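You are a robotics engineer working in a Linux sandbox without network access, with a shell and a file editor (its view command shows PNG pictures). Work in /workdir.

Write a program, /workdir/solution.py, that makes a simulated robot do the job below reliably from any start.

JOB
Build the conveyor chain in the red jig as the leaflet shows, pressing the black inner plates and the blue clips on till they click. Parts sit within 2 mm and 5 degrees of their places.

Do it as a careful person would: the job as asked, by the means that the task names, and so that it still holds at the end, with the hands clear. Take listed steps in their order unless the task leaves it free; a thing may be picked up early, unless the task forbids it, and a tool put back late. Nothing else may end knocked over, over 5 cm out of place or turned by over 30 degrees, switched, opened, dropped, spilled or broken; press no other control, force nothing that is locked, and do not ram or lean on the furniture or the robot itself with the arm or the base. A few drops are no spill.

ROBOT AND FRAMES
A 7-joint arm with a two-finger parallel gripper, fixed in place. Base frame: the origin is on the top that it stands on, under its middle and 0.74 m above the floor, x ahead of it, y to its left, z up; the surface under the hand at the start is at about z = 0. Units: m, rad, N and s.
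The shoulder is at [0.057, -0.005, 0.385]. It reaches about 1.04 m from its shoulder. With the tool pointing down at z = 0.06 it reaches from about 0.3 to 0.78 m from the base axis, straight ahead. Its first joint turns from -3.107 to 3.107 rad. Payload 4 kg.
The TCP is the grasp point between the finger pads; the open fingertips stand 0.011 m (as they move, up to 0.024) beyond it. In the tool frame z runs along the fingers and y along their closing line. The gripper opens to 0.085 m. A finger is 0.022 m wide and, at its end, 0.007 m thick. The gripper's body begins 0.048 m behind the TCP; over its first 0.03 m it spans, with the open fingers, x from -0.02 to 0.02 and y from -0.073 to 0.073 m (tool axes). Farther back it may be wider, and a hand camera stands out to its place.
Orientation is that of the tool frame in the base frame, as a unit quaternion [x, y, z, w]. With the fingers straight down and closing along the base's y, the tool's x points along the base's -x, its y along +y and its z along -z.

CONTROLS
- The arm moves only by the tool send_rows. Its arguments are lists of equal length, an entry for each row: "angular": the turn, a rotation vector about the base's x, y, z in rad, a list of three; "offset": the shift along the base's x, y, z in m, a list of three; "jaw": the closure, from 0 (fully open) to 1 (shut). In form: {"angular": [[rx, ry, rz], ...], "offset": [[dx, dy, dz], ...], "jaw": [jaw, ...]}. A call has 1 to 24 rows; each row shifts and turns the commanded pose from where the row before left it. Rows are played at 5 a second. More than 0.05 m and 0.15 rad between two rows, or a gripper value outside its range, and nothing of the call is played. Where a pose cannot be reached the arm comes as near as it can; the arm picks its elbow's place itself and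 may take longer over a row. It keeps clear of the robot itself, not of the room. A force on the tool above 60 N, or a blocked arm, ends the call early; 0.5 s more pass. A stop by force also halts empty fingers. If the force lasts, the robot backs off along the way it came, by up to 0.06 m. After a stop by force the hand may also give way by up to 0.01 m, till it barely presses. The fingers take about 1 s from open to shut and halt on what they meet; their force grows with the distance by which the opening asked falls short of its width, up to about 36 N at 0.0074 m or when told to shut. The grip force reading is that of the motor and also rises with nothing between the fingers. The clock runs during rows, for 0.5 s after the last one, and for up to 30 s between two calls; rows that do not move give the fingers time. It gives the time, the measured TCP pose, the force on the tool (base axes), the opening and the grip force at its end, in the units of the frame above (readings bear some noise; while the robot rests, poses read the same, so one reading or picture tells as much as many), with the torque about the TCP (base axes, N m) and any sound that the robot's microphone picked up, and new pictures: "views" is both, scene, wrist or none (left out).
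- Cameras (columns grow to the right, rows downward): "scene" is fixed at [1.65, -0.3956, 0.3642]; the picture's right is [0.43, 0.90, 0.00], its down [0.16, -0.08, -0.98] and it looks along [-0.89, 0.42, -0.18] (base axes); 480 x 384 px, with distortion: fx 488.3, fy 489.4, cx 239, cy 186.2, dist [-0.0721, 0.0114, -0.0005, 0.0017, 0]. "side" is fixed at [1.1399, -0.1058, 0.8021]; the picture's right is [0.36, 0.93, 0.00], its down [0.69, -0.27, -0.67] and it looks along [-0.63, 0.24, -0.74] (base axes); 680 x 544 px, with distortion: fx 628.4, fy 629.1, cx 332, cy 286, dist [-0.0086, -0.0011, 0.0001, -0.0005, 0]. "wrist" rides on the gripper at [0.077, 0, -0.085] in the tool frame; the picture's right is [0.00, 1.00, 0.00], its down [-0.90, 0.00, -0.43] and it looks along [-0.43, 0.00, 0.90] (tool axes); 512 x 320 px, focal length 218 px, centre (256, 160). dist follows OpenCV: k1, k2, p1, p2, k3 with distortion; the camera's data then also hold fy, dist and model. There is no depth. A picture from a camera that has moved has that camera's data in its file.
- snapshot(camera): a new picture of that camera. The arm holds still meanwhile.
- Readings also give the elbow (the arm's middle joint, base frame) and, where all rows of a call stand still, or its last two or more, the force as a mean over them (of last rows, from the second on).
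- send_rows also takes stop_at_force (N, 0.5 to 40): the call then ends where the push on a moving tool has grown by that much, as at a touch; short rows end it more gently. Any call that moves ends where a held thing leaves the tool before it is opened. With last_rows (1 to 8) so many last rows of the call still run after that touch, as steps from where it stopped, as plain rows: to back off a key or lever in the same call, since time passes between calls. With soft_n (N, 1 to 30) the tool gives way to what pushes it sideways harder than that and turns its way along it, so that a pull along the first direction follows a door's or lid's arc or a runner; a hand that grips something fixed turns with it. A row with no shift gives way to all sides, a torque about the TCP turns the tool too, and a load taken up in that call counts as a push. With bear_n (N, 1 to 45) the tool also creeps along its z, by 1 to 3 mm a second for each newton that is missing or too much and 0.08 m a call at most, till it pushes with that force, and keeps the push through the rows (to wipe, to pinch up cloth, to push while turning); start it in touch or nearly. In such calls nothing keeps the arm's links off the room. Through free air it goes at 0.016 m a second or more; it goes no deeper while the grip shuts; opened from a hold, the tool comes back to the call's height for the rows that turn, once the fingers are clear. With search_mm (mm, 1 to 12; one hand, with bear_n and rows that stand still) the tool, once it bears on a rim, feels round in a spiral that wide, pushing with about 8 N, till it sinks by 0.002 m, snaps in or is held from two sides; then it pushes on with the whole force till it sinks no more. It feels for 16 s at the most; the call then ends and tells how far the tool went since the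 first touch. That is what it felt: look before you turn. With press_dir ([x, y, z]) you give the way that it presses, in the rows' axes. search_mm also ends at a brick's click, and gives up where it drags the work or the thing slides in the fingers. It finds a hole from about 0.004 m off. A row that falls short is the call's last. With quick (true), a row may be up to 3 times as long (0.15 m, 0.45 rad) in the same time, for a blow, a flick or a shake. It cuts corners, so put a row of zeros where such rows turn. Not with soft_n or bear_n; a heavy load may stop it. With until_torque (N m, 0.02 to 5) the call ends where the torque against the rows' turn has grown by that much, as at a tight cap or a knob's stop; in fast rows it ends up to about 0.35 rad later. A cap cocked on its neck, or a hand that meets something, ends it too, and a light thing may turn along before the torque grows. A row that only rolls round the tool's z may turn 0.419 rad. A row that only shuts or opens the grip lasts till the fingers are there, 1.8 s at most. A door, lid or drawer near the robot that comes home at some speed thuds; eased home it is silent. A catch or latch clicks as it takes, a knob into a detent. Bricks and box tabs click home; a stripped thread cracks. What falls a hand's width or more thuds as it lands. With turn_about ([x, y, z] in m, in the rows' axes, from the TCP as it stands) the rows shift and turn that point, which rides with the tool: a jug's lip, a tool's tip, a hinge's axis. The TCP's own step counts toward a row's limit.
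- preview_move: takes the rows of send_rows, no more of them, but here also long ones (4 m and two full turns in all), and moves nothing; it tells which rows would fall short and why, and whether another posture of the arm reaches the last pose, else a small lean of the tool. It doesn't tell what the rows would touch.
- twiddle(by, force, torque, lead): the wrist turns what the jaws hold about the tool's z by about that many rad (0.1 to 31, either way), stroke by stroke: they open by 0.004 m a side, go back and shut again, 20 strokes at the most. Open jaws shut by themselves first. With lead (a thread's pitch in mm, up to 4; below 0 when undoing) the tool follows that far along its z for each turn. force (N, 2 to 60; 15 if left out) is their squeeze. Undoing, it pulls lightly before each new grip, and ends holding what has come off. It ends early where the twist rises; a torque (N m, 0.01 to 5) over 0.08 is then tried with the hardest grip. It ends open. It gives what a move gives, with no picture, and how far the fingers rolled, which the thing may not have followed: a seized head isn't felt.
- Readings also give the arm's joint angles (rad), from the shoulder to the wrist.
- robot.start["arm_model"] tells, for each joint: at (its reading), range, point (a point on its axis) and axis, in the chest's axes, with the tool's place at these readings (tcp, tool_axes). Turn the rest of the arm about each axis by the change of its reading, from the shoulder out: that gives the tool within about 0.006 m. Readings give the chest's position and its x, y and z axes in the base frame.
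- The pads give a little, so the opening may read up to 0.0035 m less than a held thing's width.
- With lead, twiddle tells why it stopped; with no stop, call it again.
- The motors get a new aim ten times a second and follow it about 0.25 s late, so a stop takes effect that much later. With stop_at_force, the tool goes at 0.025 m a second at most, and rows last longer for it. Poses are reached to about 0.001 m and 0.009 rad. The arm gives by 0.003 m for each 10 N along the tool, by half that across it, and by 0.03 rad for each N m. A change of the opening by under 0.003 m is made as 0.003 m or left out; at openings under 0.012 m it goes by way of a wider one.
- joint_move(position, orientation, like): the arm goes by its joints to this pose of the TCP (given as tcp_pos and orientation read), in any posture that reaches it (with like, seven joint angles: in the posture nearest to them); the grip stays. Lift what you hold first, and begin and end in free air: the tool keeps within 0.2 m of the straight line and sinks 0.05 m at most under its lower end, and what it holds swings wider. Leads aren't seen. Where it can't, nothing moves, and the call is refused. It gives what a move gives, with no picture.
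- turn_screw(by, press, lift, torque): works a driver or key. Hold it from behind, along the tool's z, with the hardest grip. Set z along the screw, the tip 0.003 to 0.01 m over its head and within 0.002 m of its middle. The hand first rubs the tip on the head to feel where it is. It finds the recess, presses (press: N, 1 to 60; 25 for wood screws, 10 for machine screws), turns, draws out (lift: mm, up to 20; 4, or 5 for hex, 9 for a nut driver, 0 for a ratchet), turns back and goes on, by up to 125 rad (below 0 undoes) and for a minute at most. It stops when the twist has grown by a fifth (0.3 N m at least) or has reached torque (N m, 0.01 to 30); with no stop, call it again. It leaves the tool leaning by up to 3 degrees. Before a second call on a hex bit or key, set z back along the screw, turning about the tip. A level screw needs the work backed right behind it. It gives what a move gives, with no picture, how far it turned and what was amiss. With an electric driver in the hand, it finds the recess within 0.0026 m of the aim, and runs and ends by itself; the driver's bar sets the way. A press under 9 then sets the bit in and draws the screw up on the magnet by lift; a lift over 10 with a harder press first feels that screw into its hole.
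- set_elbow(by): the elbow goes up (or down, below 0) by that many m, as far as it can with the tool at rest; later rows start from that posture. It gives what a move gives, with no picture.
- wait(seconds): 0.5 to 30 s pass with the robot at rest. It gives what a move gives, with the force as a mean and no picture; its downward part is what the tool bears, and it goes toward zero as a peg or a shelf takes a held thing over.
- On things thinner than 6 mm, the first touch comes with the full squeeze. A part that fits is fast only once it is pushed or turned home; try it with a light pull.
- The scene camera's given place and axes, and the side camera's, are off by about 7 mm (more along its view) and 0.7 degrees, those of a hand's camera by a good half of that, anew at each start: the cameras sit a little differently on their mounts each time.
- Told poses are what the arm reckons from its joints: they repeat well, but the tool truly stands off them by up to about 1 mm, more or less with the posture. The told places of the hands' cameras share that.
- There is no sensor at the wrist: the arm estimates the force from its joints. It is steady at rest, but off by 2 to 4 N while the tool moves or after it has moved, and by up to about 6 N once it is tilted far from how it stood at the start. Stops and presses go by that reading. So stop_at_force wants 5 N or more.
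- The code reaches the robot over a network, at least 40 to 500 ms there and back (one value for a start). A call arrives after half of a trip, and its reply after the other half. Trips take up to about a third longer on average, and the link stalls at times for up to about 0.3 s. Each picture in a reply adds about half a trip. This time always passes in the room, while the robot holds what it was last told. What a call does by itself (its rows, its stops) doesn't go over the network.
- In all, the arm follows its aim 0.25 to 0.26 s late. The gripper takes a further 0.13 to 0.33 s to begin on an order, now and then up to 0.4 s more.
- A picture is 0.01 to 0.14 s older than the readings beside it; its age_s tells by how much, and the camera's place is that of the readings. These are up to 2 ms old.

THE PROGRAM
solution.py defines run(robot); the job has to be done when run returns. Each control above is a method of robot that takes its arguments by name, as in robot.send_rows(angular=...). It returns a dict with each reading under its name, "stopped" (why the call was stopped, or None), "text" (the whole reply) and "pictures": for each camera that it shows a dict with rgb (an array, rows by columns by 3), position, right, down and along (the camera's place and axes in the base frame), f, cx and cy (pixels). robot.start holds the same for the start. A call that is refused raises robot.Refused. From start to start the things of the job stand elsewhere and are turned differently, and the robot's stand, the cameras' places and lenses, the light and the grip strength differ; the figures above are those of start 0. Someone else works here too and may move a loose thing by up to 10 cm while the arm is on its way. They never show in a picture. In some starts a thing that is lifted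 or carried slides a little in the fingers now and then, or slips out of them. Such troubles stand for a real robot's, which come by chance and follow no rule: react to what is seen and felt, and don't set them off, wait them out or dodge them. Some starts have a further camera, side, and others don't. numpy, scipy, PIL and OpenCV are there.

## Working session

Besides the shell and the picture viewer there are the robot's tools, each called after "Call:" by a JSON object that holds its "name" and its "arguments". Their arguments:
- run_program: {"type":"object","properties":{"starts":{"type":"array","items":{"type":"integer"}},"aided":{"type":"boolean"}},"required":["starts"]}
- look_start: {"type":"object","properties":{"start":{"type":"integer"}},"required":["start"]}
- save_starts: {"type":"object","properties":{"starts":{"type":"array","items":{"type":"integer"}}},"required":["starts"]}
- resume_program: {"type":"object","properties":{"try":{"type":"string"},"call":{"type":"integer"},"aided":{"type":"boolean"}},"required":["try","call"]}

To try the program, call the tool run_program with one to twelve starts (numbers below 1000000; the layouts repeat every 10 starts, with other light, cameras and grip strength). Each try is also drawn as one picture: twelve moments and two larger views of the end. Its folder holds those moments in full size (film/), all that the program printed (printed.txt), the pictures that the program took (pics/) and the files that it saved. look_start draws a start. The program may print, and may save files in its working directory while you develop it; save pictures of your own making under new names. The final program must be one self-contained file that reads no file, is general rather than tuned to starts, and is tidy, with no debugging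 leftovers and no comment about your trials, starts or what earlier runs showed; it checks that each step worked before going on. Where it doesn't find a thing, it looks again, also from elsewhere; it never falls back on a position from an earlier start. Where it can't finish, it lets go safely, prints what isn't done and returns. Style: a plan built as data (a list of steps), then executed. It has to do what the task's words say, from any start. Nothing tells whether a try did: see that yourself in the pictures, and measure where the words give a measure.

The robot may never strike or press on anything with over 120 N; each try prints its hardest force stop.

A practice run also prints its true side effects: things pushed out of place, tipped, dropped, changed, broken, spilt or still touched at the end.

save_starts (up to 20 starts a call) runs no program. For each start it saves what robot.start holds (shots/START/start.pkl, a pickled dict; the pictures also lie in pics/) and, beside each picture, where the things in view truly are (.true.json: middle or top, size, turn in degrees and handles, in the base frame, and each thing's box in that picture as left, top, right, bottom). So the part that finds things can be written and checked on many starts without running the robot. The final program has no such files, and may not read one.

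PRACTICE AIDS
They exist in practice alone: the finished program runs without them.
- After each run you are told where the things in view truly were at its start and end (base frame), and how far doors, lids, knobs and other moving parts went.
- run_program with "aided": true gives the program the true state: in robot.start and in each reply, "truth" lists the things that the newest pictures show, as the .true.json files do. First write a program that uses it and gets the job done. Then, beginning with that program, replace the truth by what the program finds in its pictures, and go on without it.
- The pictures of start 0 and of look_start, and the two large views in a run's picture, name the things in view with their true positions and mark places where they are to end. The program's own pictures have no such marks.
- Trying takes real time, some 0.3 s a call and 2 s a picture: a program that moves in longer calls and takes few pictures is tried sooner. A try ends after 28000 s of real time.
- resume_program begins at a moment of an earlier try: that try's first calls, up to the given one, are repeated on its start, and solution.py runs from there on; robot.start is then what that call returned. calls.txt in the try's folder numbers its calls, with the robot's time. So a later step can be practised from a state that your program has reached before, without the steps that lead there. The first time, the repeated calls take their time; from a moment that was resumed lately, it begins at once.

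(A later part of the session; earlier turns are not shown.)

```bash
cd /workdir && cat src/a_geometry.py src/b_arm.py
```

```text
"""Builds the conveyor chain in the red jig.

The wrist camera surveys the bench and is calibrated on the empty jig. The plan is a list of
steps, one for each part and each press. A part is found, gripped, measured in the fingers
against the jig, let down by touch and checked in a picture; a press has to be heard to snap.

Poses are 4 x 4 matrices in the base frame; lengths are in m, angles in rad, forces in N.
"""
from collections import namedtuple
from contextlib import suppress
from dataclasses import dataclass
from itertools import product

import cv2
import numpy as np
from scipy.spatial.transform import Rotation

inv = np.linalg.inv


class Failure(Exception):
    """An action did not have the effect that it should have."""


# ---------------------------------------------------------------------------- frames

def shift(x=0.0, y=0.0, z=0.0):
    x, y, z = np.broadcast_arrays(x, y, z)
    pose = np.tile(np.eye(4), x.shape + (1, 1))
    pose[..., :3, 3] = np.stack([x, y, z], -1)
    return pose


def turn(axis, angle):
    i, j = {"x": (1, 2), "y": (2, 0), "z": (0, 1)}[axis]
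    pose = np.tile(np.eye(4), np.shape(angle) + (1, 1))
    pose[..., i, i] = pose[..., j, j] = np.cos(angle)
    pose[..., j, i] = np.sin(angle)
    pose[..., i, j] = -np.sin(angle)
    return pose


def flat(x, y, yaw, z=0.0):
    """The pose of something that lies level."""
    return shift(x, y, z) @ turn("z", yaw)


def hand(yaw, pitch):
    """Fingers down, the camera on the side that yaw points to; pitch swings the fingers that way."""
    return turn("z", yaw) @ turn("x", np.pi) @ turn("y", pitch)


def nudge(step):
    """The pose made of three shifts and a rotation vector."""
    pose = shift(*step[:3])
    pose[:3, :3] = Rotation.from_rotvec(step[3:6]).as_matrix()
    return pose


def offset(pose):
    """The inverse of nudge."""
    return np.r_[pose[:3, 3], Rotation.from_matrix(pose[:3, :3]).as_rotvec()]


def carry(pose, points):
    """Points given in the frame of a pose (or of each of many), in the frame around it."""
    return points @ np.swapaxes(pose[..., :3, :3], -1, -2) + pose[..., None, :3, 3]


def place_of(pose):
    return pose[..., :3, 3]


def yaw_of(pose):
    return np.arctan2(-pose[..., 0, 1], pose[..., 1, 1])


def apart(a, b):
    """The level distance between two poses."""
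    return np.linalg.norm(a[..., :2, 3] - b[..., :2, 3], axis=-1)


def wrap(angle, period=2 * np.pi):
    return (angle + period / 2) % period - period / 2


def ramp(value, zero, one):
    return np.clip((value - zero) / (one - zero), 0.0, 1.0)


def grid(*axes):
    """All combinations of the values on the axes, as one flat array for each axis."""
    return [a.ravel() for a in np.meshgrid(*axes, indexing="ij")]


class Box:
    """An obstacle, given by its extent along the axes of a pose."""

    def __init__(self, x, y, z, pose=np.eye(4)):
        low, high = np.array([x, y, z], float).T
        self.half = (high - low) / 2
        middle = pose @ shift(*(high + low) / 2)
        self.into = inv(middle)
        self.top = middle[2, 3] + np.abs(middle[2, :3]) @ self.half

    def distance(self, points):
        beyond = np.abs(points @ self.into[:3, :3].T + self.into[:3, 3]) - self.half
        return np.linalg.norm(np.maximum(beyond, 0), axis=-1)

    def hides(self, eye, points):
        """Whether the lines from the eye to the points run through the box."""
        start = self.into[:3, :3] @ eye + self.into[:3, 3]
        along = (points - eye) @ self.into[:3, :3].T + 1e-12
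        a, b = (-self.half - start) / along, (self.half - start) / along
        return np.maximum(np.minimum(a, b).max(-1), 0) < np.minimum(np.maximum(a, b).min(-1), 1)


def distance(points, boxes):
    """How far each point lies from the nearest box."""
    return np.min([box.distance(points) for box in boxes], axis=0)


TABLE = Box((-2, 2), (-2, 2), (-1, 0))


# ---------------------------------------------------------------------------- the robot

SHOULDER = np.array([0.06, 0.0, 0.385])
UPPER_ARM, FOREARM, WRIST_TO_TCP = 0.4208, 0.3143, 0.3095
JOINT_LOW = np.array([-3.05, -2.19, -3.05, 0.04, -3.05, -2.04, -3.05])
JOINT_HIGH = np.array([1.8, 2.19, 3.05, 2.53, 3.05, 2.04, 3.05])    # the post bounds the first
OPEN = 0.0852
GIVE = 0.0005                                               # how far the arm yields for each newton
LENS = np.array([0.077, 0.0, -0.0855])                      # the camera in the tool frame
GAZE = np.array([-0.3, 0.0, 0.954])                         # its line of sight past the fingers
STAND = [
    Box((-0.085, 0.123), (-0.133, 0.213), (0.07, 0.10)),    # the shelf that bears the arm
    Box((-0.10, 0.10), (-0.10, 0.10), (0.0, 0.07)),         # its foot
    Box((0.01, 0.11), (-0.05, 0.05), (0.10, 0.44)),         # the arm's first link
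    Box((-0.09, -0.015), (0.135, 0.205), (0.10, 1.2)),      # the post on the shelf
]


def fingertip(gap):
    """How far the fingertips stand beyond the TCP at an opening."""
    return np.sqrt(0.05715 ** 2 - (gap / 2 - 0.0057) ** 2) - 0.033


def hand_balls(gap):
    """The fingers and the rest of the hand, each as balls (x, y, z, radius) in the tool frame."""
    tip, half = fingertip(gap), gap / 2
    fingers, body = [], []
    for side, edge in product((-1, 1), (-1, 0, 1)):
        fingers += [(edge * (0.011 - r), side * (half + r), tip - back, r)
                    for back, r in ((0.004, 0.004), (0.012, 0.006), (0.021, 0.0075), (0.033, 0.009))]
    for side in (-1, 1):
        body += [(0, side * (half + 0.012), tip - 0.054, 0.019),
                 (0, side * (0.044 + 0.094 * gap), -0.07, 0.022), (0, side * 0.02, -0.07, 0.022),
                 (0.078, side * 0.014, -0.095, 0.022), (0.06, side * 0.022, -0.15, 0.028),
                 (-0.036, side * 0.012, -0.09, 0.024), (-0.036, side * 0.012, -0.115, 0.024)]
    body += [(0.045, 0, -0.10, 0.022)] + [(0, 0, -z, 0.048) for z in np.arange(0.12, 0.33, 0.04)]
    return np.array(fingers), np.array(body)


def clearance(poses, balls, boxes):
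    """For each pose of the tool, the least distance between the balls and the boxes."""
    return (distance(carry(poses, balls[:, :3]), boxes) - balls[:, 3]).min(-1)


def strain(joints):
    """Grows as the joints come near their limits, and is endless beyond them."""
    room = np.minimum(joints - JOINT_LOW, JOINT_HIGH - joints)
    wanted = np.array([0.3, 0.3, 0.3, 0.35, 1.2, 0.4, 1.2])
    cost = (np.maximum(1 - room / wanted, 0) ** 2).sum(-1) * 4
    return np.where((room > 0.07).all(-1), cost, np.inf)


def postures(poses):
    """For each pose of the tool, the easiest joint angles and their cost (endless out of reach)."""
    swivel, flip = grid(np.linspace(-0.6, 0.6, 7), (1.0, -1.0))
    poses = poses[..., None, :, :]
    reach = place_of(poses) - WRIST_TO_TCP * poses[..., :3, 2] - SHOULDER
    span = np.linalg.norm(reach, axis=-1, keepdims=True)
    out = reach / span
    up = np.array([0, 0, 1.0]) - out * out[..., 2:]
    up /= np.linalg.norm(up, axis=-1, keepdims=True)
    ahead = np.clip((span ** 2 + UPPER_ARM ** 2 - FOREARM ** 2) / (2 * span), -UPPER_ARM, UPPER_ARM)
    aside = np.cos(swivel)[:, None] * up + np.sin(swivel)[:, None] * np.cross(up, out)
    elbow = ahead * out + np.sqrt(UPPER_ARM ** 2 - ahead ** 2) * aside
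    q1 = np.arctan2(elbow[..., 1], elbow[..., 0])
    q2 = np.arccos(np.clip(elbow[..., 2] / UPPER_ARM, -1, 1))
    frame = turn("z", q1) @ turn("y", q2)
    forearm = np.einsum("...ji,...j->...i", frame[..., :3, :3], reach - elbow)
    q3 = -np.arctan2(forearm[..., 1], forearm[..., 0])
    q4 = np.arctan2(np.hypot(forearm[..., 0], forearm[..., 1]), forearm[..., 2])
    frame = frame @ turn("z", -q3) @ turn("y", q4)
    wrist = np.swapaxes(frame, -1, -2) @ poses @ turn("z", np.pi)
    q5 = -np.arctan2(flip * wrist[..., 1, 2], flip * wrist[..., 0, 2])
    q6 = flip * np.arccos(np.clip(wrist[..., 2, 2], -1, 1))
    q7 = -np.arctan2(flip * wrist[..., 2, 1], -flip * wrist[..., 2, 0])
    joints = np.stack([q1, q2, q3, q4, q5, q6, q7], -1)
    cost = strain(joints) + swivel ** 2 + 0.1 * q5 ** 2 + 0.05 * q7 ** 2
    best = cost.argmin(-1)[..., None]
    return np.take_along_axis(joints, best[..., None], -2)[..., 0, :], cost.min(-1)


def tool_at(joints):
    """The pose of the tool at some joint angles."""
    q = np.moveaxis(joints, -1, 0)
    elbow = shift(*SHOULDER) @ turn("z", q[0]) @ turn("y", q[1]) @ shift(z=UPPER_ARM)
    wrist = elbow @ turn("z", -q[2]) @ turn("y", q[3]) @ shift(z=FOREARM)
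    return wrist @ turn("z", -q[4]) @ turn("y", q[5]) @ turn("z", np.pi - q[6]) @ shift(z=WRIST_TO_TCP)


def bearing(poses):
    """The direction in which poses lie from the shoulder."""
    return np.arctan2(poses[..., 1, 3] - SHOULDER[1], poses[..., 0, 3] - SHOULDER[0])


def heading(poses):
    """The yaw of the hand, within half a turn of its bearing so that the wrist never winds up."""
    return bearing(poses) + wrap(yaw_of(poses @ turn("x", np.pi)) - bearing(poses))


def line(start, end, step=0.03):
    """Poses along a straight move, a row apart."""
    first, last = heading(start), heading(end)
    if abs(wrap(last - first)) < 0.3:
        last = first + wrap(last - first)
    leans = turn("z", -first) @ start, turn("z", -last) @ end
    tilt = Rotation.from_matrix(leans[1][:3, :3] @ leans[0][:3, :3].T).as_rotvec()
    way = place_of(end) - place_of(start)
    count = max(1, np.linalg.norm(way) / step, np.hypot(last - first, np.linalg.norm(tilt)) / 0.12)
    share = np.linspace(0, 1, int(np.ceil(count)) + 1)[1:]
    poses = turn("z", first + share * (last - first))
    poses[:, :3, :3] @= Rotation.from_rotvec(share[:, None] * tilt).as_matrix() @ leans[0][:3, :3]
    poses[:, :3, 3] = place_of(start) + share[:, None] * way
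    return poses


def lines(corners):
    return np.concatenate([line(a, b) for a, b in zip(corners, corners[1:])])


class Arm:
    """Sends poses to the robot as rows, and keeps track of the pose that it has been told."""

    def __init__(self, robot):
        self.robot = robot
        self.reply = robot.start
        self.aim = self.pose
        self.opening = OPEN
        self.snaps = 0

    @property
    def pose(self):
        pose = shift(*self.reply["tcp_pos"])
        pose[:3, :3] = Rotation.from_quat(self.reply["orientation"]).as_matrix()
        return pose

    @property
    def gap(self):
        return self.reply["finger_gap"]

    @property
    def push(self):
        """How hard the tool bears down."""
        return self.reply["ft_force"][2]

    @property
    def joints(self):
        return np.array(self.reply["joint angles"])

    def rows(self, poses):
        before = np.concatenate([self.aim[None], poses[:-1]])
        turns = Rotation.from_matrix(poses[:, :3, :3] @ np.swapaxes(before[:, :3, :3], 1, 2))
        return dict(angular=turns.as_rotvec().round(6).tolist(),
                    offset=(place_of(poses) - place_of(before)).round(6).tolist(),
                    jaw=[float(ramp(self.opening, OPEN, 0.0002))] * len(poses))

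    def send(self, poses, **options):
        try:
            self.reply = self.robot.send_rows(**self.rows(poses), **options)
        except self.robot.Refused as refusal:
            raise Failure(f"a move was refused: {refusal}") from refusal
        self.aim = self.pose if self.reply["stopped"] else poses[-1]
        self.snaps += "snap" in str(self.reply.get("heard"))

    def follow(self, poses, rest=1):
        """Moves through free air. Anything that ends the move early is a failure."""
        poses = np.concatenate([poses] + [poses[-1:]] * rest)
        for first in range(0, len(poses), 24):
            self.send(poses[first:first + 24])
            miss = offset(inv(self.aim) @ self.pose)
            if self.reply["stopped"] or np.abs(miss[:3]).max() > 0.008 or np.abs(miss[3:]).max() > 0.05:
                self.aim = self.pose
                raise Failure(self.reply["stopped"] or "the arm fell short of its aim")
        scatter = np.array([0.0005] * 3 + [0.003] * 3)      # what goes beyond this is drift of the aim
        self.aim = self.aim @ nudge(miss - np.clip(miss / 2, -scatter, scatter))

    def move(self, pose, rest=1):
        self.follow(line(self.aim, pose), rest)

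    def picture(self):
        """Comes to rest, and gives a picture of the wrist camera that goes with the readings."""
        self.send(self.aim[None], views="wrist")
        return self.reply["pictures"]["wrist"]

    def feel(self, pose, force):
        """Moves straight toward a pose until the tool touches something. Tells whether it did."""
        start, way = self.aim, place_of(pose) - place_of(self.aim)
        length = np.linalg.norm(way)
        self.send(line(start, pose, max(0.003, length / 23)), stop_at_force=force)
        if self.reply["stopped"]:
            self.aim = shift(*way * (way @ (place_of(self.pose) - place_of(start))) / length ** 2) @ start
        return bool(self.reply["stopped"])

    def bear(self, poses, force, **options):
        """Follows some poses while bearing down with a force."""
        self.send(poses, bear_n=force, press_dir=[0, 0, -1], **options)
        if not self.reply["stopped"]:
            self.aim = shift(z=-force * GIVE) @ self.pose

    def set_fingers(self, opening):
        self.opening = min(opening, OPEN)
        self.send(np.array([self.aim] * 3))

    def swing(self, pose, joints=None):
        """Goes to a pose by the joints: to the given ones, or else to the easiest. Tells whether it could."""
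        try:
            self.reply = self.robot.joint_move(
                position=place_of(pose).tolist(),
                orientation=Rotation.from_matrix(pose[:3, :3]).as_quat().tolist(),
                like=(postures(pose)[0] if joints is None else joints).tolist())
        except self.robot.Refused:
            return False
        self.aim = self.pose if self.reply["stopped"] else pose
        return not self.reply["stopped"]

    def ease(self, tolerance):
        """Brings a drifted elbow back to its easiest place, in steps so small that the tool stays put."""
        now, easiest = self.joints, postures(self.aim)[0]
        if abs(easiest[2] - now[2]) > tolerance and easiest[5] * now[5] > 0.02:
            for joints in np.linspace(now, easiest, int(np.abs(easiest - now).max() / 0.3) + 2)[1:]:
                self.swing(self.aim, joints)

    def travel(self, path):
        """Follows a long path. Near the post, the elbow is kept from drifting toward it."""
        near_post = postures(path)[0][:, 0].max() > 1.2
        for piece in np.array_split(path, len(path) // 6 + 1 if near_post else 1):
            self.ease(0.2 if near_post else 0.6)
            self.follow(piece, rest=2)
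```

```bash
cd /workdir && cat src/c_vision.py src/d_things.py | head -c 29000
```

```text
# ---------------------------------------------------------------------------- pictures

ALWAYS, FACING, AVERTED = 0, 1, -1


def camera_pose(picture):
    axes = np.stack([picture["right"], picture["down"], picture["along"]], 1)
    pose = shift(*picture["position"])
    pose[:3, :3] = Rotation.from_matrix(axes).as_matrix()
    return pose


def sample(image, pixels):
    """The values of an image at sub-pixel places; zero outside of it."""
    places = np.clip(pixels, -5, 5000).reshape(-1, 2).astype(np.float32)
    padded = np.resize(places, (len(places) // 1024 + 1, 1024, 2))
    values = cv2.remap(image, padded, None, cv2.INTER_LINEAR).reshape((-1,) + image.shape[2:])
    return values[:len(places)].reshape(pixels.shape[:-1] + image.shape[2:])


class View:
    """A picture of the wrist camera, with its colours judged against the green of the table."""

    def __init__(self, picture, tool, gap, green=None):
        self.told = self.pose = camera_pose(picture)
        self.tool, self.gap = tool, gap
        self.focal = picture["f"]
        self.centre = np.array([picture["cx"], picture["cy"]]) - 0.5
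        smooth = cv2.GaussianBlur(picture["rgb"].astype(np.float32), (0, 0), 0.6)
        logs = np.log(smooth + 6)
        tones = np.dstack([logs.mean(2), logs[..., 0] - logs[..., 1], logs[..., 2] - logs[..., 1]])
        lit = tones[tones[..., 0] > 3.7]
        if green is None:
            green = np.median(lit[lit[:, 1] < np.percentile(lit[:, 1], 20)], axis=0)
        table = lit[(np.abs(lit - green)[:, 1:] < 0.07).all(1)]
        self.green = np.median(table, axis=0) if len(table) > 5000 else green
        self.image = picture["rgb"].astype(np.float32) / np.exp(self.green[0])
        self.colours = self.classify(*self.evened(tones - self.green), ramp(smooth[..., 1], 225, 245))
        self.clear = np.ones(tones.shape[:2], np.float32)

    @staticmethod
    def evened(tones):
        """Light, red and blue against those of the table nearby, which may lie in sun or shade."""
        light, red, blue = np.moveaxis(tones, 2, 0)
        table = ramp(np.hypot(red + blue, 0.55 * (red - blue)), 0.2, 0.12)
        weight = cv2.GaussianBlur(table, (0, 0), 12)
        return [tone - cv2.GaussianBlur(table * tone, (0, 0), 12) / (weight + doubt)
                for tone, doubt in ((light, 0.01), (red, 0.08), (blue, 0.08))]

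    @staticmethod
    def classify(light, red, blue, glare):
        table = ramp(np.hypot(red, blue), 0.16, 0.09)
        grey = (1 - table) * ramp(red, 0.48, 0.38) * ramp(blue, -0.16, -0.08) * ramp(blue, 0.5, 0.35)
        warm = ramp(blue, -0.1, -0.2)
        yellow = warm * ramp(red + blue, 0.11, 0.04)
        wood = (warm - yellow) * ramp(red, 0.75, 0.62)
        return dict(table=table, other=1 - table, ground=np.maximum(table, wood), wood=wood, grey=grey,
                    black=grey * ramp(light, 0.3, 0.15), white=grey * ramp(light, 0.05, 0.3),
                    dim=ramp(light, 0.4, 0.1), yellow=np.maximum(yellow, glare), blue=ramp(blue, 0.3, 0.45),
                    red=ramp(red + np.minimum(blue, 0), 0.33, 0.55))

    @property
    def eye(self):
        return place_of(self.pose)

    def pixels(self, points):
        """Where points of the camera's own frame show."""
        return self.centre + self.focal * points[..., :2] / np.maximum(points[..., 2:], 1e-3)

    def rays(self, pixels):
        return np.c_[(pixels - self.centre) / self.focal, np.ones(len(pixels))] @ self.pose[:3, :3].T

    def on_level(self, pixels, z):
        """The points at a height that show at these pixels."""
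        rays = self.rays(pixels)
        return self.eye + rays * (self.eye[2] - z) / np.maximum(-rays[:, 2:], 1e-3)

    def screen(self, boxes, margin=0.004):
        """Marks what the boxes and the hand itself hide."""
        tip, boxes = fingertip(self.gap) + margin, list(boxes)
        boxes.append(Box((-0.02, 0.018), (-0.08, 0.08), (-0.07, -0.05), self.tool))
        for side in (self.tool, self.tool @ turn("z", np.pi)):
            inner, wide = self.gap / 2 - margin, 0.011 + margin
            boxes.append(Box((-wide, wide), (inner, inner + 0.014 + 2 * margin), (-0.05, tip), side))
            boxes.append(Box((-0.02, 0.02), (inner + 0.008, 0.08), (-0.05, tip - 0.044), side))
        height, width = self.clear.shape
        rows, columns = grid(np.arange(0.5, height, 2), np.arange(0.5, width, 2))
        ends = self.on_level(np.c_[columns, rows], 0.0)
        hidden = np.any([box.hides(self.eye, ends) for box in boxes], axis=0)
        self.clear = cv2.resize(np.float32(~hidden).reshape(height // 2, -1), (width, height))

    def sees(self, points):
        return sample(self.clear, self.pixels(carry(inv(self.pose), points))) > 0.99


def match(views, pattern, poses):
    """How well a pattern of (colour, points) is met at each pose, and how much of it is in sight."""
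    score, sight = 1.0, 1.0
    for colour, points in pattern:
        found, seen = 0.0, 0.0
        for view in views:
            pixels = view.pixels(carry(np.float32(inv(view.pose) @ poses), np.float32(points)))
            clear = sample(view.clear, pixels)
            found = found + (sample(view.colours[colour], pixels) * clear).mean(-1)
            seen = seen + clear.mean(-1)
        score, sight = score * found / (seen + 0.02), np.minimum(sight, seen)
    return score, sight


def best_match(views, pattern, poses, step, rounds=3):
    """The best of some level poses, improved in ever finer steps (m, rad), and its score."""
    if not len(poses):
        return None, 0.0
    for scale in 0.5 ** np.arange(rounds + 1):
        score, sight = match(views, pattern, poses)
        score = score * ramp(sight, 0.3, 0.7)
        best = poses[score.argmax()]
        around = (-1, -0.5, 0, 0.5, 1)
        x, y, yaw = grid(around, around, around)
        poses = best @ flat(x * step[0] * scale, y * step[0] * scale, yaw * step[1] * scale)
    return best, score.max()


def likeness(views, skin, hull, poses):
    """How well a body explains the pictures at each pose, whichever way up that has it.

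    skin has, for each colour, rows of a point and its normal (zero: shows from all sides). Just
    outside of the hull's points, the first colour is expected to end.
    """
    found, seen, around = 0.0, 0.0, 0.0
    directions = circle(1.0, count=16)[:, :2]
    for view in views:
        frames = np.float32(inv(view.pose) @ poses)
        depth = np.linalg.norm(place_of(frames), axis=1, keepdims=True)
        to_eye = -np.einsum("nij,ni->nj", frames[:, :3, :3], place_of(frames)) / depth
        for colour, rows in skin:
            pixels = view.pixels(carry(frames, np.float32(rows[:, :3])))
            facing = np.where(rows[:, 3:].any(1), ramp(to_eye @ rows[:, 3:].T, 0.1, 0.6), 1.0)
            weight = facing * sample(view.clear, pixels)
            found = found + (weight * sample(view.colours[colour], pixels)).sum(1)
            seen = seen + (0.9 * weight + 0.1 * facing).sum(1)
        pixels = view.pixels(carry(frames, np.float32(hull)))
        pixels = np.take_along_axis(pixels, (pixels @ directions.T).argmax(1)[..., None], 1)
        pixels = pixels + directions * 0.0015 * view.focal / depth[..., None]
        around = around + sample(view.colours[skin[0][0]] * view.clear, pixels).mean(1) / len(views)
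    return (found / seen) ** 2 * (1 - around)


def distinct(poses, scores, count):
    """The best poses that differ in their places or in their upward axes."""
    poses = poses[np.argsort(-scores)]
    marks = np.c_[place_of(poses) / 0.015, poses[:, :3, 2]].round() + 0.0
    return poses[np.sort(np.unique(marks, axis=0, return_index=True)[1])[:count]]


def climb(merit, poses, spread, rounds=10):
    """Improves each of some poses by ever smaller random steps."""
    random = np.random.default_rng(0)
    for scale in np.geomspace(1, 0.15, rounds):
        steps = random.normal(size=(30, 6)) * spread * scale
        tries = poses[:, None] @ np.array([np.eye(4)] + [nudge(step) for step in steps])
        scores = merit(tries.reshape(-1, 4, 4)).reshape(len(poses), -1)
        poses = tries[np.arange(len(poses)), scores.argmax(1)]
    return poses


def spots(view, colour, z, spacing):
    """Poses on the table, about a spacing apart, over which a picture has a colour at a height."""
    rows, columns = np.nonzero(view.colours[colour] * view.clear > 0.5)
    points = view.on_level(np.c_[columns, rows], z)
    points = points[np.linalg.norm(points - view.eye, axis=1) < 2.2 * view.eye[2]]
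    cells = np.unique(np.round(points[:, 0] / spacing) + 1j * np.round(points[:, 1] / spacing))
    return shift(cells.real * spacing, cells.imag * spacing)


def edge_offsets(image, pixels, normals, window):
    """How far along its normal the nearest clear edge lies from each pixel, and its strength."""
    steps = np.arange(-2 * window - 1, 2 * window + 1.1, 0.5)
    across = pixels[:, None] + steps[:, None] * normals[:, None]
    along = normals[:, None, ::-1] * (1, -1)
    profile = np.atleast_3d(np.mean([sample(image, across + k * along) for k in (-0.8, 0, 0.8)], axis=0))
    slope = np.linalg.norm(profile[:, 3:] + profile[:, 2:-1] - profile[:, 1:-2] - profile[:, :-3], axis=2) / 2
    steps = steps[2:-3] + 0.25
    left, middle, right = slope[:, :-2], slope[:, 1:-1], slope[:, 2:]
    merit = ((middle >= left) & (middle > right)) * np.sqrt(middle) * np.exp(-0.5 * (steps / window) ** 2)
    at = np.arange(len(pixels)), merit.argmax(1)
    between = 0.25 * (left[at] - right[at]) / np.minimum(left[at] - 2 * middle[at] + right[at], -1e-6)
    return steps[at[1]] + np.clip(between, -0.5, 0.5), middle[at] * (merit[at] > 0)


def edge_misses(view, edges, poses, window, colour):
    """For each point of a model that shows at poses[0]: how far it lies from an edge of the picture,
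    how far the other poses take it that way, and how clear that edge is."""
    frames, normals = inv(view.pose) @ poses, np.c_[edges[:, 3:5], np.zeros(len(edges))]
    to_eye = place_of(inv(frames[0])) - edges[:, :3]
    pixels = view.pixels(carry(frames, edges[:, :3]))
    ahead = view.pixels(carry(frames[0], edges[:, :3] + 1e-4 * np.cross((0, 0, 1), normals)))
    shown = ((to_eye * normals).sum(1) * to_eye[:, 2] * edges[:, 5] >= 0) & (sample(view.clear, pixels[0]) > 0.99)
    pixels, across = pixels[:, shown], (ahead - pixels[0])[shown, ::-1] * (1, -1)
    across /= np.linalg.norm(across, axis=1, keepdims=True) + 1e-12
    miss, strength = edge_offsets(view.image if colour is None else view.colours[colour], pixels[0], across, window)
    return miss, ((pixels[1:] - pixels[0]) * across).sum(2).T, ramp(strength, 0.03, 0.15)


def fit_model(views, edges, model, state, windows, colour=None):
    """Fits a thing's edges to some pictures, or to the patches of one colour in them.

    edges has a row (x, y, z, normal x, normal y, when it shows) for each point of a rim. The model
    gives the thing's pose for each view from a state, whose entries are expected within 1 of zero.
    Returns the fitted state and the share of the points that lie on an edge.
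    """
    for window in windows:
        poses = np.array([model(state + 0.01 * step) for step in np.eye(len(state) + 1, len(state), -1)])
        misses = [edge_misses(view, edges, poses[:, i], window, colour) for i, view in enumerate(views)]
        miss, moves, trust = map(np.concatenate, zip(*misses))
        if len(miss) < 8:
            return 0 * state, 0.0
        slopes, change = moves / 0.01, 0 * state
        for slack in (2.0, 1.0, 0.6, 0.4, 0.4):
            weight = trust / (1 + ((slopes @ change - miss) / (slack * window)) ** 2) / (0.8 * window) ** 2
            change = np.linalg.solve(slopes.T @ (weight[:, None] * slopes) + np.eye(len(state)),
                                     slopes.T @ (weight * miss) - state)
        state = state + change
    on_edge = (np.abs(slopes @ change - miss) < 0.8) * trust
    return state, on_edge.sum() / (len(on_edge) + 5 * len(views))


def fit_edges(views, edges, pose, spread, windows=(3, 2, 1.5, 1, 1)):
    """Fits a pose that is expected to be right within a spread (three shifts, three turns).
    Returns it and the share of the points that lie on an edge."""
    state, share = fit_model(views, edges, lambda x: [pose @ nudge(x * spread)] * len(views), np.zeros(6), windows)
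    return pose @ nudge(state * spread), share
# ---------------------------------------------------------------------------- the things

def circle(radius, x=0.0, count=20):
    """An outline as rows of (x, y, normal x, normal y)."""
    angle = (np.arange(count) + 0.5) * 2 * np.pi / count
    normal = np.c_[np.cos(angle), np.sin(angle)]
    return np.c_[radius * normal + (x, 0), normal]


def rectangle(long, wide, x=0.0, step=0.004):
    sides = []
    for sign in (-1, 1):
        sides += [(x + a, sign * wide, 0, sign) for a in np.arange(0.003 - long, long - 0.002, step)]
        sides += [(x + sign * long, a, sign, 0) for a in np.arange(0.003 - wide, wide - 0.002, step / 2)]
    return np.array(sides)


def stadium(radius, count=28):
    ends = circle(radius, count=count)
    ends[:, 0] += PITCH / 2 * np.sign(ends[:, 2])
    along = np.linspace(-0.022, 0.022, count // 3)
    return np.r_[ends, [(x, side * radius, 0, side) for x in along for side in (-1, 1)]]


def pair(radius, count=20):
    return np.r_[circle(radius, -PITCH / 2, count), circle(radius, PITCH / 2, count)]


def hollow(outline):
    return outline * (1, 1, -1, -1)


def at_height(outline, z):
    return np.c_[outline[:, :2], np.full(len(outline), z)]


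def rim(outline, z, when=ALWAYS):
    return np.c_[at_height(outline, z), outline[:, 2:], np.full(len(outline), when)]


def wall(outline, low, high):
    """The edges of an upright wall that stand out against what is behind it."""
    return np.r_[rim(outline, low, FACING), rim(outline, high, AVERTED)]


def patch(xs, ys, z):
    x, y = grid(xs, ys)
    return np.c_[x, y, np.full(len(x), z)]


PITCH = 0.05
JIG_TOP, STEEL_TOP, CHAIN_TOP = 0.012, 0.0168, 0.052
JIG_OUTLINE = wall(rectangle(0.155, 0.03), 0.0, JIG_TOP)
JIG_EDGES = np.r_[JIG_OUTLINE, rim(rectangle(0.1423, 0.022), STEEL_TOP, AVERTED)]
POCKET_EDGES = np.concatenate([rim(hollow(rectangle(0.0385, 0.0137, x)), STEEL_TOP, AVERTED)
                               for x in (-PITCH, PITCH)])
JIG_SOLIDS = (
    [((-0.155, 0.155), (-0.03, 0.03), (0, JIG_TOP))]
    + [((-0.1423, 0.1423), y, (0, STEEL_TOP)) for y in ((-0.022, -0.0137), (0.0137, 0.022))]
    + [(x, (-0.022, 0.022), (0, STEEL_TOP)) for x in ((-0.1423, -0.0885), (-0.0115, 0.0115), (0.0885, 0.1423))]
    + [((x - 0.004, x + 0.004), (-0.004, 0.004), (0, 0.029)) for x in (-0.125, 0.125)]
)
JIG_PATTERN = [
    ("red", at_height(rectangle(0.149, 0.0265, step=0.016), JIG_TOP)),
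    ("red", patch((-0.08, -0.05, -0.02, 0.02, 0.05, 0.08), (-0.006, 0.006), JIG_TOP)),
    ("grey", patch((-0.135, -0.115, -0.097, 0.0, 0.097, 0.115, 0.135), (-0.012, 0.012), STEEL_TOP)),
    ("table", at_height(rectangle(0.167, 0.042, step=0.025), 0.006)),
]

CARD_SLOPE = turn("x", np.radians(60))
CARD_PATTERN = [
    ("other", carry(CARD_SLOPE, patch(np.linspace(-0.2, 0.2, 9), (0.008, 0.06, 0.15), 0))),
    ("other", carry(CARD_SLOPE, patch((-0.2, 0.2), np.linspace(0.01, 0.15, 6), 0))),
    ("table", patch(np.linspace(-0.2, 0.2, 9), (-0.008,), 0)),
    ("table", carry(CARD_SLOPE, patch((-0.224, 0.224), np.linspace(0.01, 0.15, 6), 0))),
]

BOARD_HALF, BOARD_TOP, RAIL_HALF, RAIL_TOP = 0.1, 0.008, 0.0355, 0.018
BOARD_PATTERN = [
    ("other", at_height(rectangle(0.094, 0.094, step=0.03), BOARD_TOP)),
    ("wood", patch(np.linspace(-0.085, 0.085, 6), np.linspace(-0.085, 0.085, 6), BOARD_TOP)),
    ("table", at_height(rectangle(0.107, 0.107, step=0.03), 0.003)),
]

ACROSS, LENGTHWISE, ANY_WAY = 0.0, np.pi / 2, None
UPRIGHT = np.eye(4)
BEVEL = 0.001


@dataclass(eq=False)
class Grip:
    """A way to hold a part. The fingers come down the z axis of a frame that lies in the part."""
    frame: np.ndarray
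    closing: float      # the turn of the closing line from that frame's y
    width: float        # between the pads
    tips: float         # the height of the fingertips in that frame
    top: float          # and that of the top of what they hold
    cost: float = 0.0
    span: float = 0.0   # half of the length of flat faces, which the pads may meet anywhere


@dataclass(eq=False)
class Kind:
    """A kind of part. Its frame has x along it and z up from the middle of its underside."""
    name: str
    long: float         # half of its length and width
    wide: float
    high: float
    seat: float         # the height of its underside in the jig, before any press
    play: float         # this near its seat, it is surely on its posts
    pattern: list       # its colours from above, its colours from all sides, and its edges
    skin: list
    edges: np.ndarray
    grips: list
    post: float = 0.0   # the radius of a link's two posts

    def surroundings(self, colour):
        """The pattern of the part standing free on something of a colour."""
        outline = circle(0.021, count=12) if self.long == self.wide else stadium(self.wide + 0.005, 12)
        return self.pattern + [(colour, at_height(outline, min(self.high / 2, 0.004)))]


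def plate_face(radius, z):
    return np.r_[patch((-0.013, 0.0, 0.013), (-0.6 * radius, 0.0, 0.6 * radius), z),
                 patch((-PITCH / 2, PITCH / 2), (-0.8 * radius, 0.8 * radius), z),
                 patch((-PITCH / 2 - 0.8 * radius, PITCH / 2 + 0.8 * radius), (0.0,), z)]


def facing(points, normals=(0, 0, 0)):
    return np.c_[points, np.broadcast_to(normals, points.shape)]


def plate_skin(radius, z):
    return facing(np.r_[at_height(stadium(radius - 0.0015, 16), z), patch((-0.012, 0.0, 0.012), (-0.003, 0.003), z)])


def link(name, colour, post, high, seat, play, edges):
    pattern = [(colour, plate_face(0.0125, 0.004)), ("other", at_height(pair(0.8 * post, 6), high))]
    posts = np.concatenate([at_height(pair(0.7 * post, 4), z) for z in (0.6 * high, high - 0.002)])
    skin = [(colour, plate_skin(0.0125, 0.002)), ("other", facing(posts))]
    grips = [Grip(UPRIGHT, LENGTHWISE, PITCH + 2 * post, 0.007, high),
             *(Grip(shift(x), ANY_WAY, 2 * post, 0.007, high, 1.0) for x in (-PITCH / 2, PITCH / 2)),
             Grip(shift(z=0.004) @ turn("x", np.pi), LENGTHWISE, 0.075, -0.004, 0.004, 6.0),
             *(Grip(shift(z=0.002) @ turn("x", angle), ACROSS, 0.004, -0.004, 0.0125, 6.0, 0.009)
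               for angle in (-np.pi / 2, np.pi / 2))]
    return Kind(name, 0.0375, 0.0125, high, seat, play, pattern, skin, edges, grips, post)


def roller(radius, high, seat, play):
    pattern = [("white", at_height(circle(0.0095, count=10), high)), ("dim", at_height(circle(0.003, count=5), high))]
    ring, bore, side = circle(0.0097, count=12), circle(0.004, count=6), circle(radius - 0.0007, count=14)
    ends = ((0.0, (0, 0, -1)), (high, (0, 0, 1)))
    skin = [("white", np.concatenate([facing(at_height(ring, z), normal) for z, normal in ends])),
            ("dim", np.concatenate([facing(at_height(bore, z), normal) for z, normal in ends])),
            ("grey", np.concatenate([facing(at_height(side, z), at_height(side[:, 2:], 0)) for z in (0.001, high - 0.001)]))]
    edges = np.r_[wall(circle(radius, count=36), BEVEL, high - BEVEL / 2), rim(hollow(circle(0.0078, count=28)), high)]
    grips = [Grip(UPRIGHT, ANY_WAY, 2 * radius, 0.003, high),
             Grip(shift(-radius, 0, high / 2) @ turn("y", np.pi / 2), LENGTHWISE, high, 0.003, 2 * radius, 6.0)]
    return Kind("roller", radius, radius, high, seat, play, pattern, skin, edges, grips)


def plate(name, colour, radius, hole, high, seat, play):
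    holes = hollow(pair(hole, 14))
    edges = np.r_[wall(stadium(radius - 0.0001), BEVEL, high - BEVEL / 2), wall(holes, BEVEL, high)]
    if colour == "yellow":                  # its bright face stands out against its own dark walls
        edges = np.r_[edges, rim(stadium(radius - 0.0005), high, FACING), rim(holes, high, FACING)]
    grips = [Grip(UPRIGHT, ACROSS, 2 * radius, -high, high, span=0.009)]
    if PITCH / 2 + radius > RAIL_HALF:      # its ends overhang the rail
        grips.append(Grip(UPRIGHT, LENGTHWISE, PITCH + 2 * radius, -0.0045, high, 8.0))
    return Kind(name, PITCH / 2 + radius, radius, high, seat, play, [(colour, plate_face(radius, high))],
                [(colour, plate_skin(radius, high / 2))], edges, grips)


PIN_LINK = link("pin link", "yellow", 0.0045, 0.04, JIG_TOP, 0.002,
                np.r_[wall(stadium(0.0124), 0.0007, 0.0035), rim(stadium(0.0119), 0.004, FACING),
                      rim(pair(0.0045, 12), 0.0385, AVERTED)])
PIN_TIPS = np.r_[rim(pair(0.0045, 24), 0.0385), rim(pair(0.003, 16), 0.04)]
BUSH_LINK = link("bush link", "black", 0.0075, 0.024, 0.016, 0.008,
                 np.r_[wall(stadium(0.0124), 0.0007, 0.0035), rim(pair(0.0073), 0.0238, AVERTED),
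                       rim(hollow(pair(0.0048, 14)), 0.024)])
ROLLER = roller(0.0115, 0.016, 0.02, 0.008)
INNER_PLATE = plate("inner plate", "black", 0.0125, 0.0076, 0.004, 0.0375, 0.0016)
OUTER_PLATE = plate("outer plate", "yellow", 0.0125, 0.0047, 0.004, 0.0403, 0.006)
CLIP = plate("clip", "blue", 0.0095, 0.0047, 0.002, 0.0467, 0.0016)
LOOSE_KINDS, BOARD_KINDS = (PIN_LINK, BUSH_LINK, ROLLER), (INNER_PLATE, OUTER_PLATE, CLIP)


@dataclass(eq=False)
class Part:
    kind: Kind
    pose: np.ndarray

    @property
    def level(self):
        return self.pose[2, 2] > 0.997

    @property
    def centre(self):
        return place_of(self.pose @ shift(z=self.kind.high / 2))

    @property
    def box(self):
        kind = self.kind
        return Box((-kind.long, kind.long), (-kind.wide, kind.wide), (0, kind.high), self.pose)

    @property
    def boxes(self):
        """Its shape more closely: a link is a plate and two posts."""
        kind, around = self.kind, (-self.kind.post, self.kind.post)
        if not kind.post:
            return [self.box]
        posts = [Box(around, around, (0, kind.high), self.pose @ shift(x)) for x in (-PITCH / 2, PITCH / 2)]
        return [Box((-kind.long, kind.long), (-kind.wide, kind.wide), (0, 0.004), self.pose)] + posts

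    @property
    def rail(self):
        """What a plate rests on while it lies on the board."""
        half = self.kind.wide - 0.004
        return Box((-RAIL_HALF, RAIL_HALF), (-half, half), (BOARD_TOP - RAIL_TOP, 0), self.pose)

    @property
    def balls(self):
        outline = rectangle(self.kind.long - 0.002, self.kind.wide - 0.002, step=0.02)
        points = carry(self.pose, np.r_[at_height(outline, 0.002), at_height(outline, self.kind.high - 0.002)])
        return np.c_[points, np.full(len(points), 0.002)]


def spun(poses, yaws):
    return (poses[:, None] @ turn("z", yaws)).reshape(-1, 4, 4)


def find_jig(view):
    """The pose of the empty jig, or None."""
    poses = spots(view, "grey", STEEL_TOP, 0.008)
    poses = poses[match([view], [("red", at_height(circle(0.027), JIG_TOP))], poses)[0] > 0.15]
    pose, score = best_match([view], JIG_PATTERN, spun(poses, np.arange(0, np.pi, 0.06)), (0.008, 0.06))
    return pose if score > 0.2 else None


def calibrate(views, jig):
    """From pictures of the empty jig from many sides: the jig's pose, the camera's true pose in its
    told frame, and how well they fit. Each told pose may be a little off as well."""
    spread = np.r_[0.01, 0.01, 0.05, 0.0003, [0.004] * 3, [0.008] * 3, [0.0004] * 3 * len(views)]

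    def model(state):
        x = state * spread
        return [view.pose @ inv(view.told @ nudge(x[4:10])) @ shift(*slack) @ jig @ flat(*x[:4])
                for view, slack in zip(views, x[10:].reshape(-1, 3))]

    rough, _ = fit_model(views, JIG_OUTLINE[::SUB], model, 0 * spread, (16, 12, 8, 5, 3), "ground")
    state, share = fit_model(views, np.r_[JIG_EDGES, POCKET_EDGES][::SUB], model, rough, (3, 3, 2, 1.5, 1, 1, 1))
    x = state * spread
    return jig @ flat(*x[:4]), nudge(x[4:10]), share


SUB = 3
def find_card(views, jig):
    """The pose of the lower edge of the leaflet, which stands beside the jig; or None."""
    side, x, y, yaw = grid((0, np.pi), np.arange(-0.24, 0.25, 0.02), np.arange(0.13, 0.42, 0.015),
                           np.arange(-0.48, 0.5, 0.08))
    pose, score = best_match(views, CARD_PATTERN, jig @ turn("z", side) @ flat(x, y, yaw), (0.02, 0.08))
    return pose if score > 0.5 else None


def find_board(views):
    """The pose of the wooden board that the plates lie on, or None."""
    poses = np.concatenate([spots(view, "wood", BOARD_TOP, 0.01) for view in views])
    poses = poses[match(views, [("table", at_height(circle(0.15), 0))], poses)[0] > 0.4]
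    pose, score = best_match(views, BOARD_PATTERN, spun(poses, np.arange(0, np.pi / 2, 0.08)), (0.01, 0.08))
    return pose if score > 0.35 else None


def find_parts(view, kind, z, ground, allowed):
    """The parts of a kind that a picture shows standing at a height, each with its merit."""
    pattern = kind.surroundings(ground)
    colour, face = pattern[0]
    poses = shift(z=z) @ spots(view, "other" if kind is ROLLER else colour, z + face[0, 2], 0.003)
    poses = poses[allowed(place_of(poses))]
    ring = [(ground, at_height(circle(kind.wide + 0.012, count=12), face[0, 2]))]
    poses = poses[match([view], ring, poses)[0] > 0.25]
    poses = spun(poses, np.zeros(1) if kind is ROLLER else np.arange(0, np.pi, 0.2))
    score, sight = match([view], pattern, poses)
    likely = (score > 0.3) & (sight > 0.5)
    poses, score, found = poses[likely], score[likely], []
    while len(poses):
        rough, value = best_match([view], pattern, poses[[score.argmax()]], (0.003, 0.2), rounds=2)
        spread = (0.003, 0.003, 0.0005, 0, 0, 0.1 * (kind is not ROLLER))
        pose, share = fit_edges([view], kind.edges, rough, spread, (2, 1.5, 1, 1))
        if value > 0.42 and share > 0.45 and match([view], pattern, pose)[1] > 0.75:
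            found.append((value * share * np.sqrt(kind.long), Part(kind, pose)))
        others = apart(poses, rough) > kind.long + 0.005
        others[score.argmax()] = False
        poses, score = poses[others], score[others]
    return found


def appraise(view, kind, pose, spread):
    """A part as a picture has it near the pose where it is expected, and how much of it is there."""
    pose, share = fit_edges([view], kind.edges, pose, np.multiply(spread, (1, 1, 1, 1, 1, kind is not ROLLER)))
    return Part(kind, pose), share * np.sqrt(match([view], kind.pattern[:1], pose)[0])


def has_moved(views, part):
    """Whether some pictures show that a part is not where it was."""
    kind = part.kind
    _, share = fit_edges(views, kind.edges, part.pose, (0.0015, 0.0015, 0.0005, 0, 0, 0.03))
    return share < 0.55 and match(views, kind.pattern[:1], part.pose)[1] > 0.9


def rocked(seat):
    """A pin link's seat, and the two poses in which it would ride on an edge of its pocket."""
    side = np.array([0, -1, 1])
    return seat @ shift(0, 0.002 * side, 0.0024 * side ** 2) @ turn("x", 0.19 * side)


def pins_upright(view, seat):
    """Whether the tips of the pins show where a link that lies flat in its pocket has them."""
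    shares = [fit_edges([view], PIN_TIPS, pose, (0.001, 0.001, 0.0005, 0, 0, 0))[1] for pose in rocked(seat)]
    return np.argmax(shares) == 0


RESTING_TILTS = (0.0, 0.0, np.pi / 2, 1.8, np.pi)      # upright, on the side and upturned


def colour_cloud(views, colour, place):
    """The points round a place that have a colour in most pictures, each with a weight that is low
    amid a wide stretch of that colour."""
    around = np.arange(-0.14, 0.14, 0.004)
    points = np.stack(grid(place[0] + around, place[1] + around, np.arange(0.002, 0.06, 0.004)), 1)
    found, amid, seen = 0.0, 0.0, 1e-6
    for view in views:
        pixels = view.pixels(carry(inv(view.pose), points))
        clear = sample(view.clear, pixels)
        found = found + clear * sample(view.colours[colour], pixels)
        amid = amid + clear * sample(cv2.blur(view.colours[colour], (51, 51)), pixels)
        seen = seen + clear
    keep = found > np.maximum(0.6 * seen, 1.5)
    return points[keep], (1.01 - amid[keep] / seen[keep]) ** 6


def find_fallen(views, kind, place, solids, likely=()):
    """The best account of a part that lies anyhow near a place, among some boxes, or at one of some
    likely poses: its score and the part."""
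    solids = [box for box in solids if box.distance(place) < 0.3]
    supports = [TABLE] + [box for box in solids if box.top < 0.06]
    colour, face, hull = kind.skin[0][0], kind.skin[0][1][:, :3], kind.edges[::3, :3]
    origin = shift(z=-face[:, 2].mean())

    def merit(centred):
        poses = centred @ origin
        free = (distance(carry(poses, face[::3]) + (0, 0, 0.002), solids + [TABLE]) > 0).mean(1)
        borne = ramp(distance(carry(poses, hull), supports).min(1), 0.012, 0.003)
        return likeness(views, kind.skin, hull, p
```

```bash
cd /workdir && cat src/c_vision.py src/d_things.py | tail -c +29001
```

```text
oses) * free ** 3 * borne

    points, weights = colour_cloud(views, colour, place)
    weights *= distance(points, solids + [TABLE]) > 0
    poses = np.reshape(likely, (-1, 4, 4))
    if weights.any():
        random = np.random.default_rng(0)
        yaws, spins = random.uniform(0, 2 * np.pi, (2, 80000))
        tilts = np.arccos(random.uniform(-1, 1, len(yaws)))
        tilts[30000:], spins[30000:] = random.choice(RESTING_TILTS, 50000), 0.0
        tries = shift(*random.choice(points, len(yaws), p=weights / weights.sum()).T)
        tries = tries @ turn("z", yaws) @ turn("x", tilts) @ turn("z", spins)
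        score, sight = match(views, [(colour, face[::2])], tries @ origin)
        tries = tries[np.argsort(-score * ramp(sight, 0, 2))[:15000]]
        tries = climb(merit, distinct(tries, merit(tries), 80), np.array([0.004] * 3 + [0.3] * 3))
        poses = np.concatenate([poses, distinct(tries, merit(tries), 16) @ origin])
    fits = [fit_edges(views, kind.edges, pose, [0.002] * 3 + [0.1] * 3) for pose in poses]
    scored = [(share * merit(pose[None] @ inv(origin))[0] ** 0.5, settled(kind, pose)) for pose, share in fits]
    return max(scored, key=lambda entry: entry[0], default=(0.0, None))


def settled(kind, pose):
    """A part at a fitted pose: as upright as its symmetry allows, and level if it is nearly so."""
    middle = shift(z=kind.high / 2)
    pose = pose @ middle
    if pose[2, 2] < 0 and not kind.post:
        pose = pose @ turn("x", np.pi)
    if kind is ROLLER:
        pose = pose @ turn("z", np.arctan2(pose[2, 1], pose[2, 0]))
    floors = [z + kind.high / 2 for z in (0.0, BOARD_TOP) if abs(z + kind.high / 2 - pose[2, 3]) < 0.0015]
    if pose[2, 2] > (0.985 if floors else 0.997):
        pose = flat(*place_of(pose)[:2], yaw_of(pose), floors[0] if floors else pose[2, 3])
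    return Part(kind, pose @ inv(middle))
```

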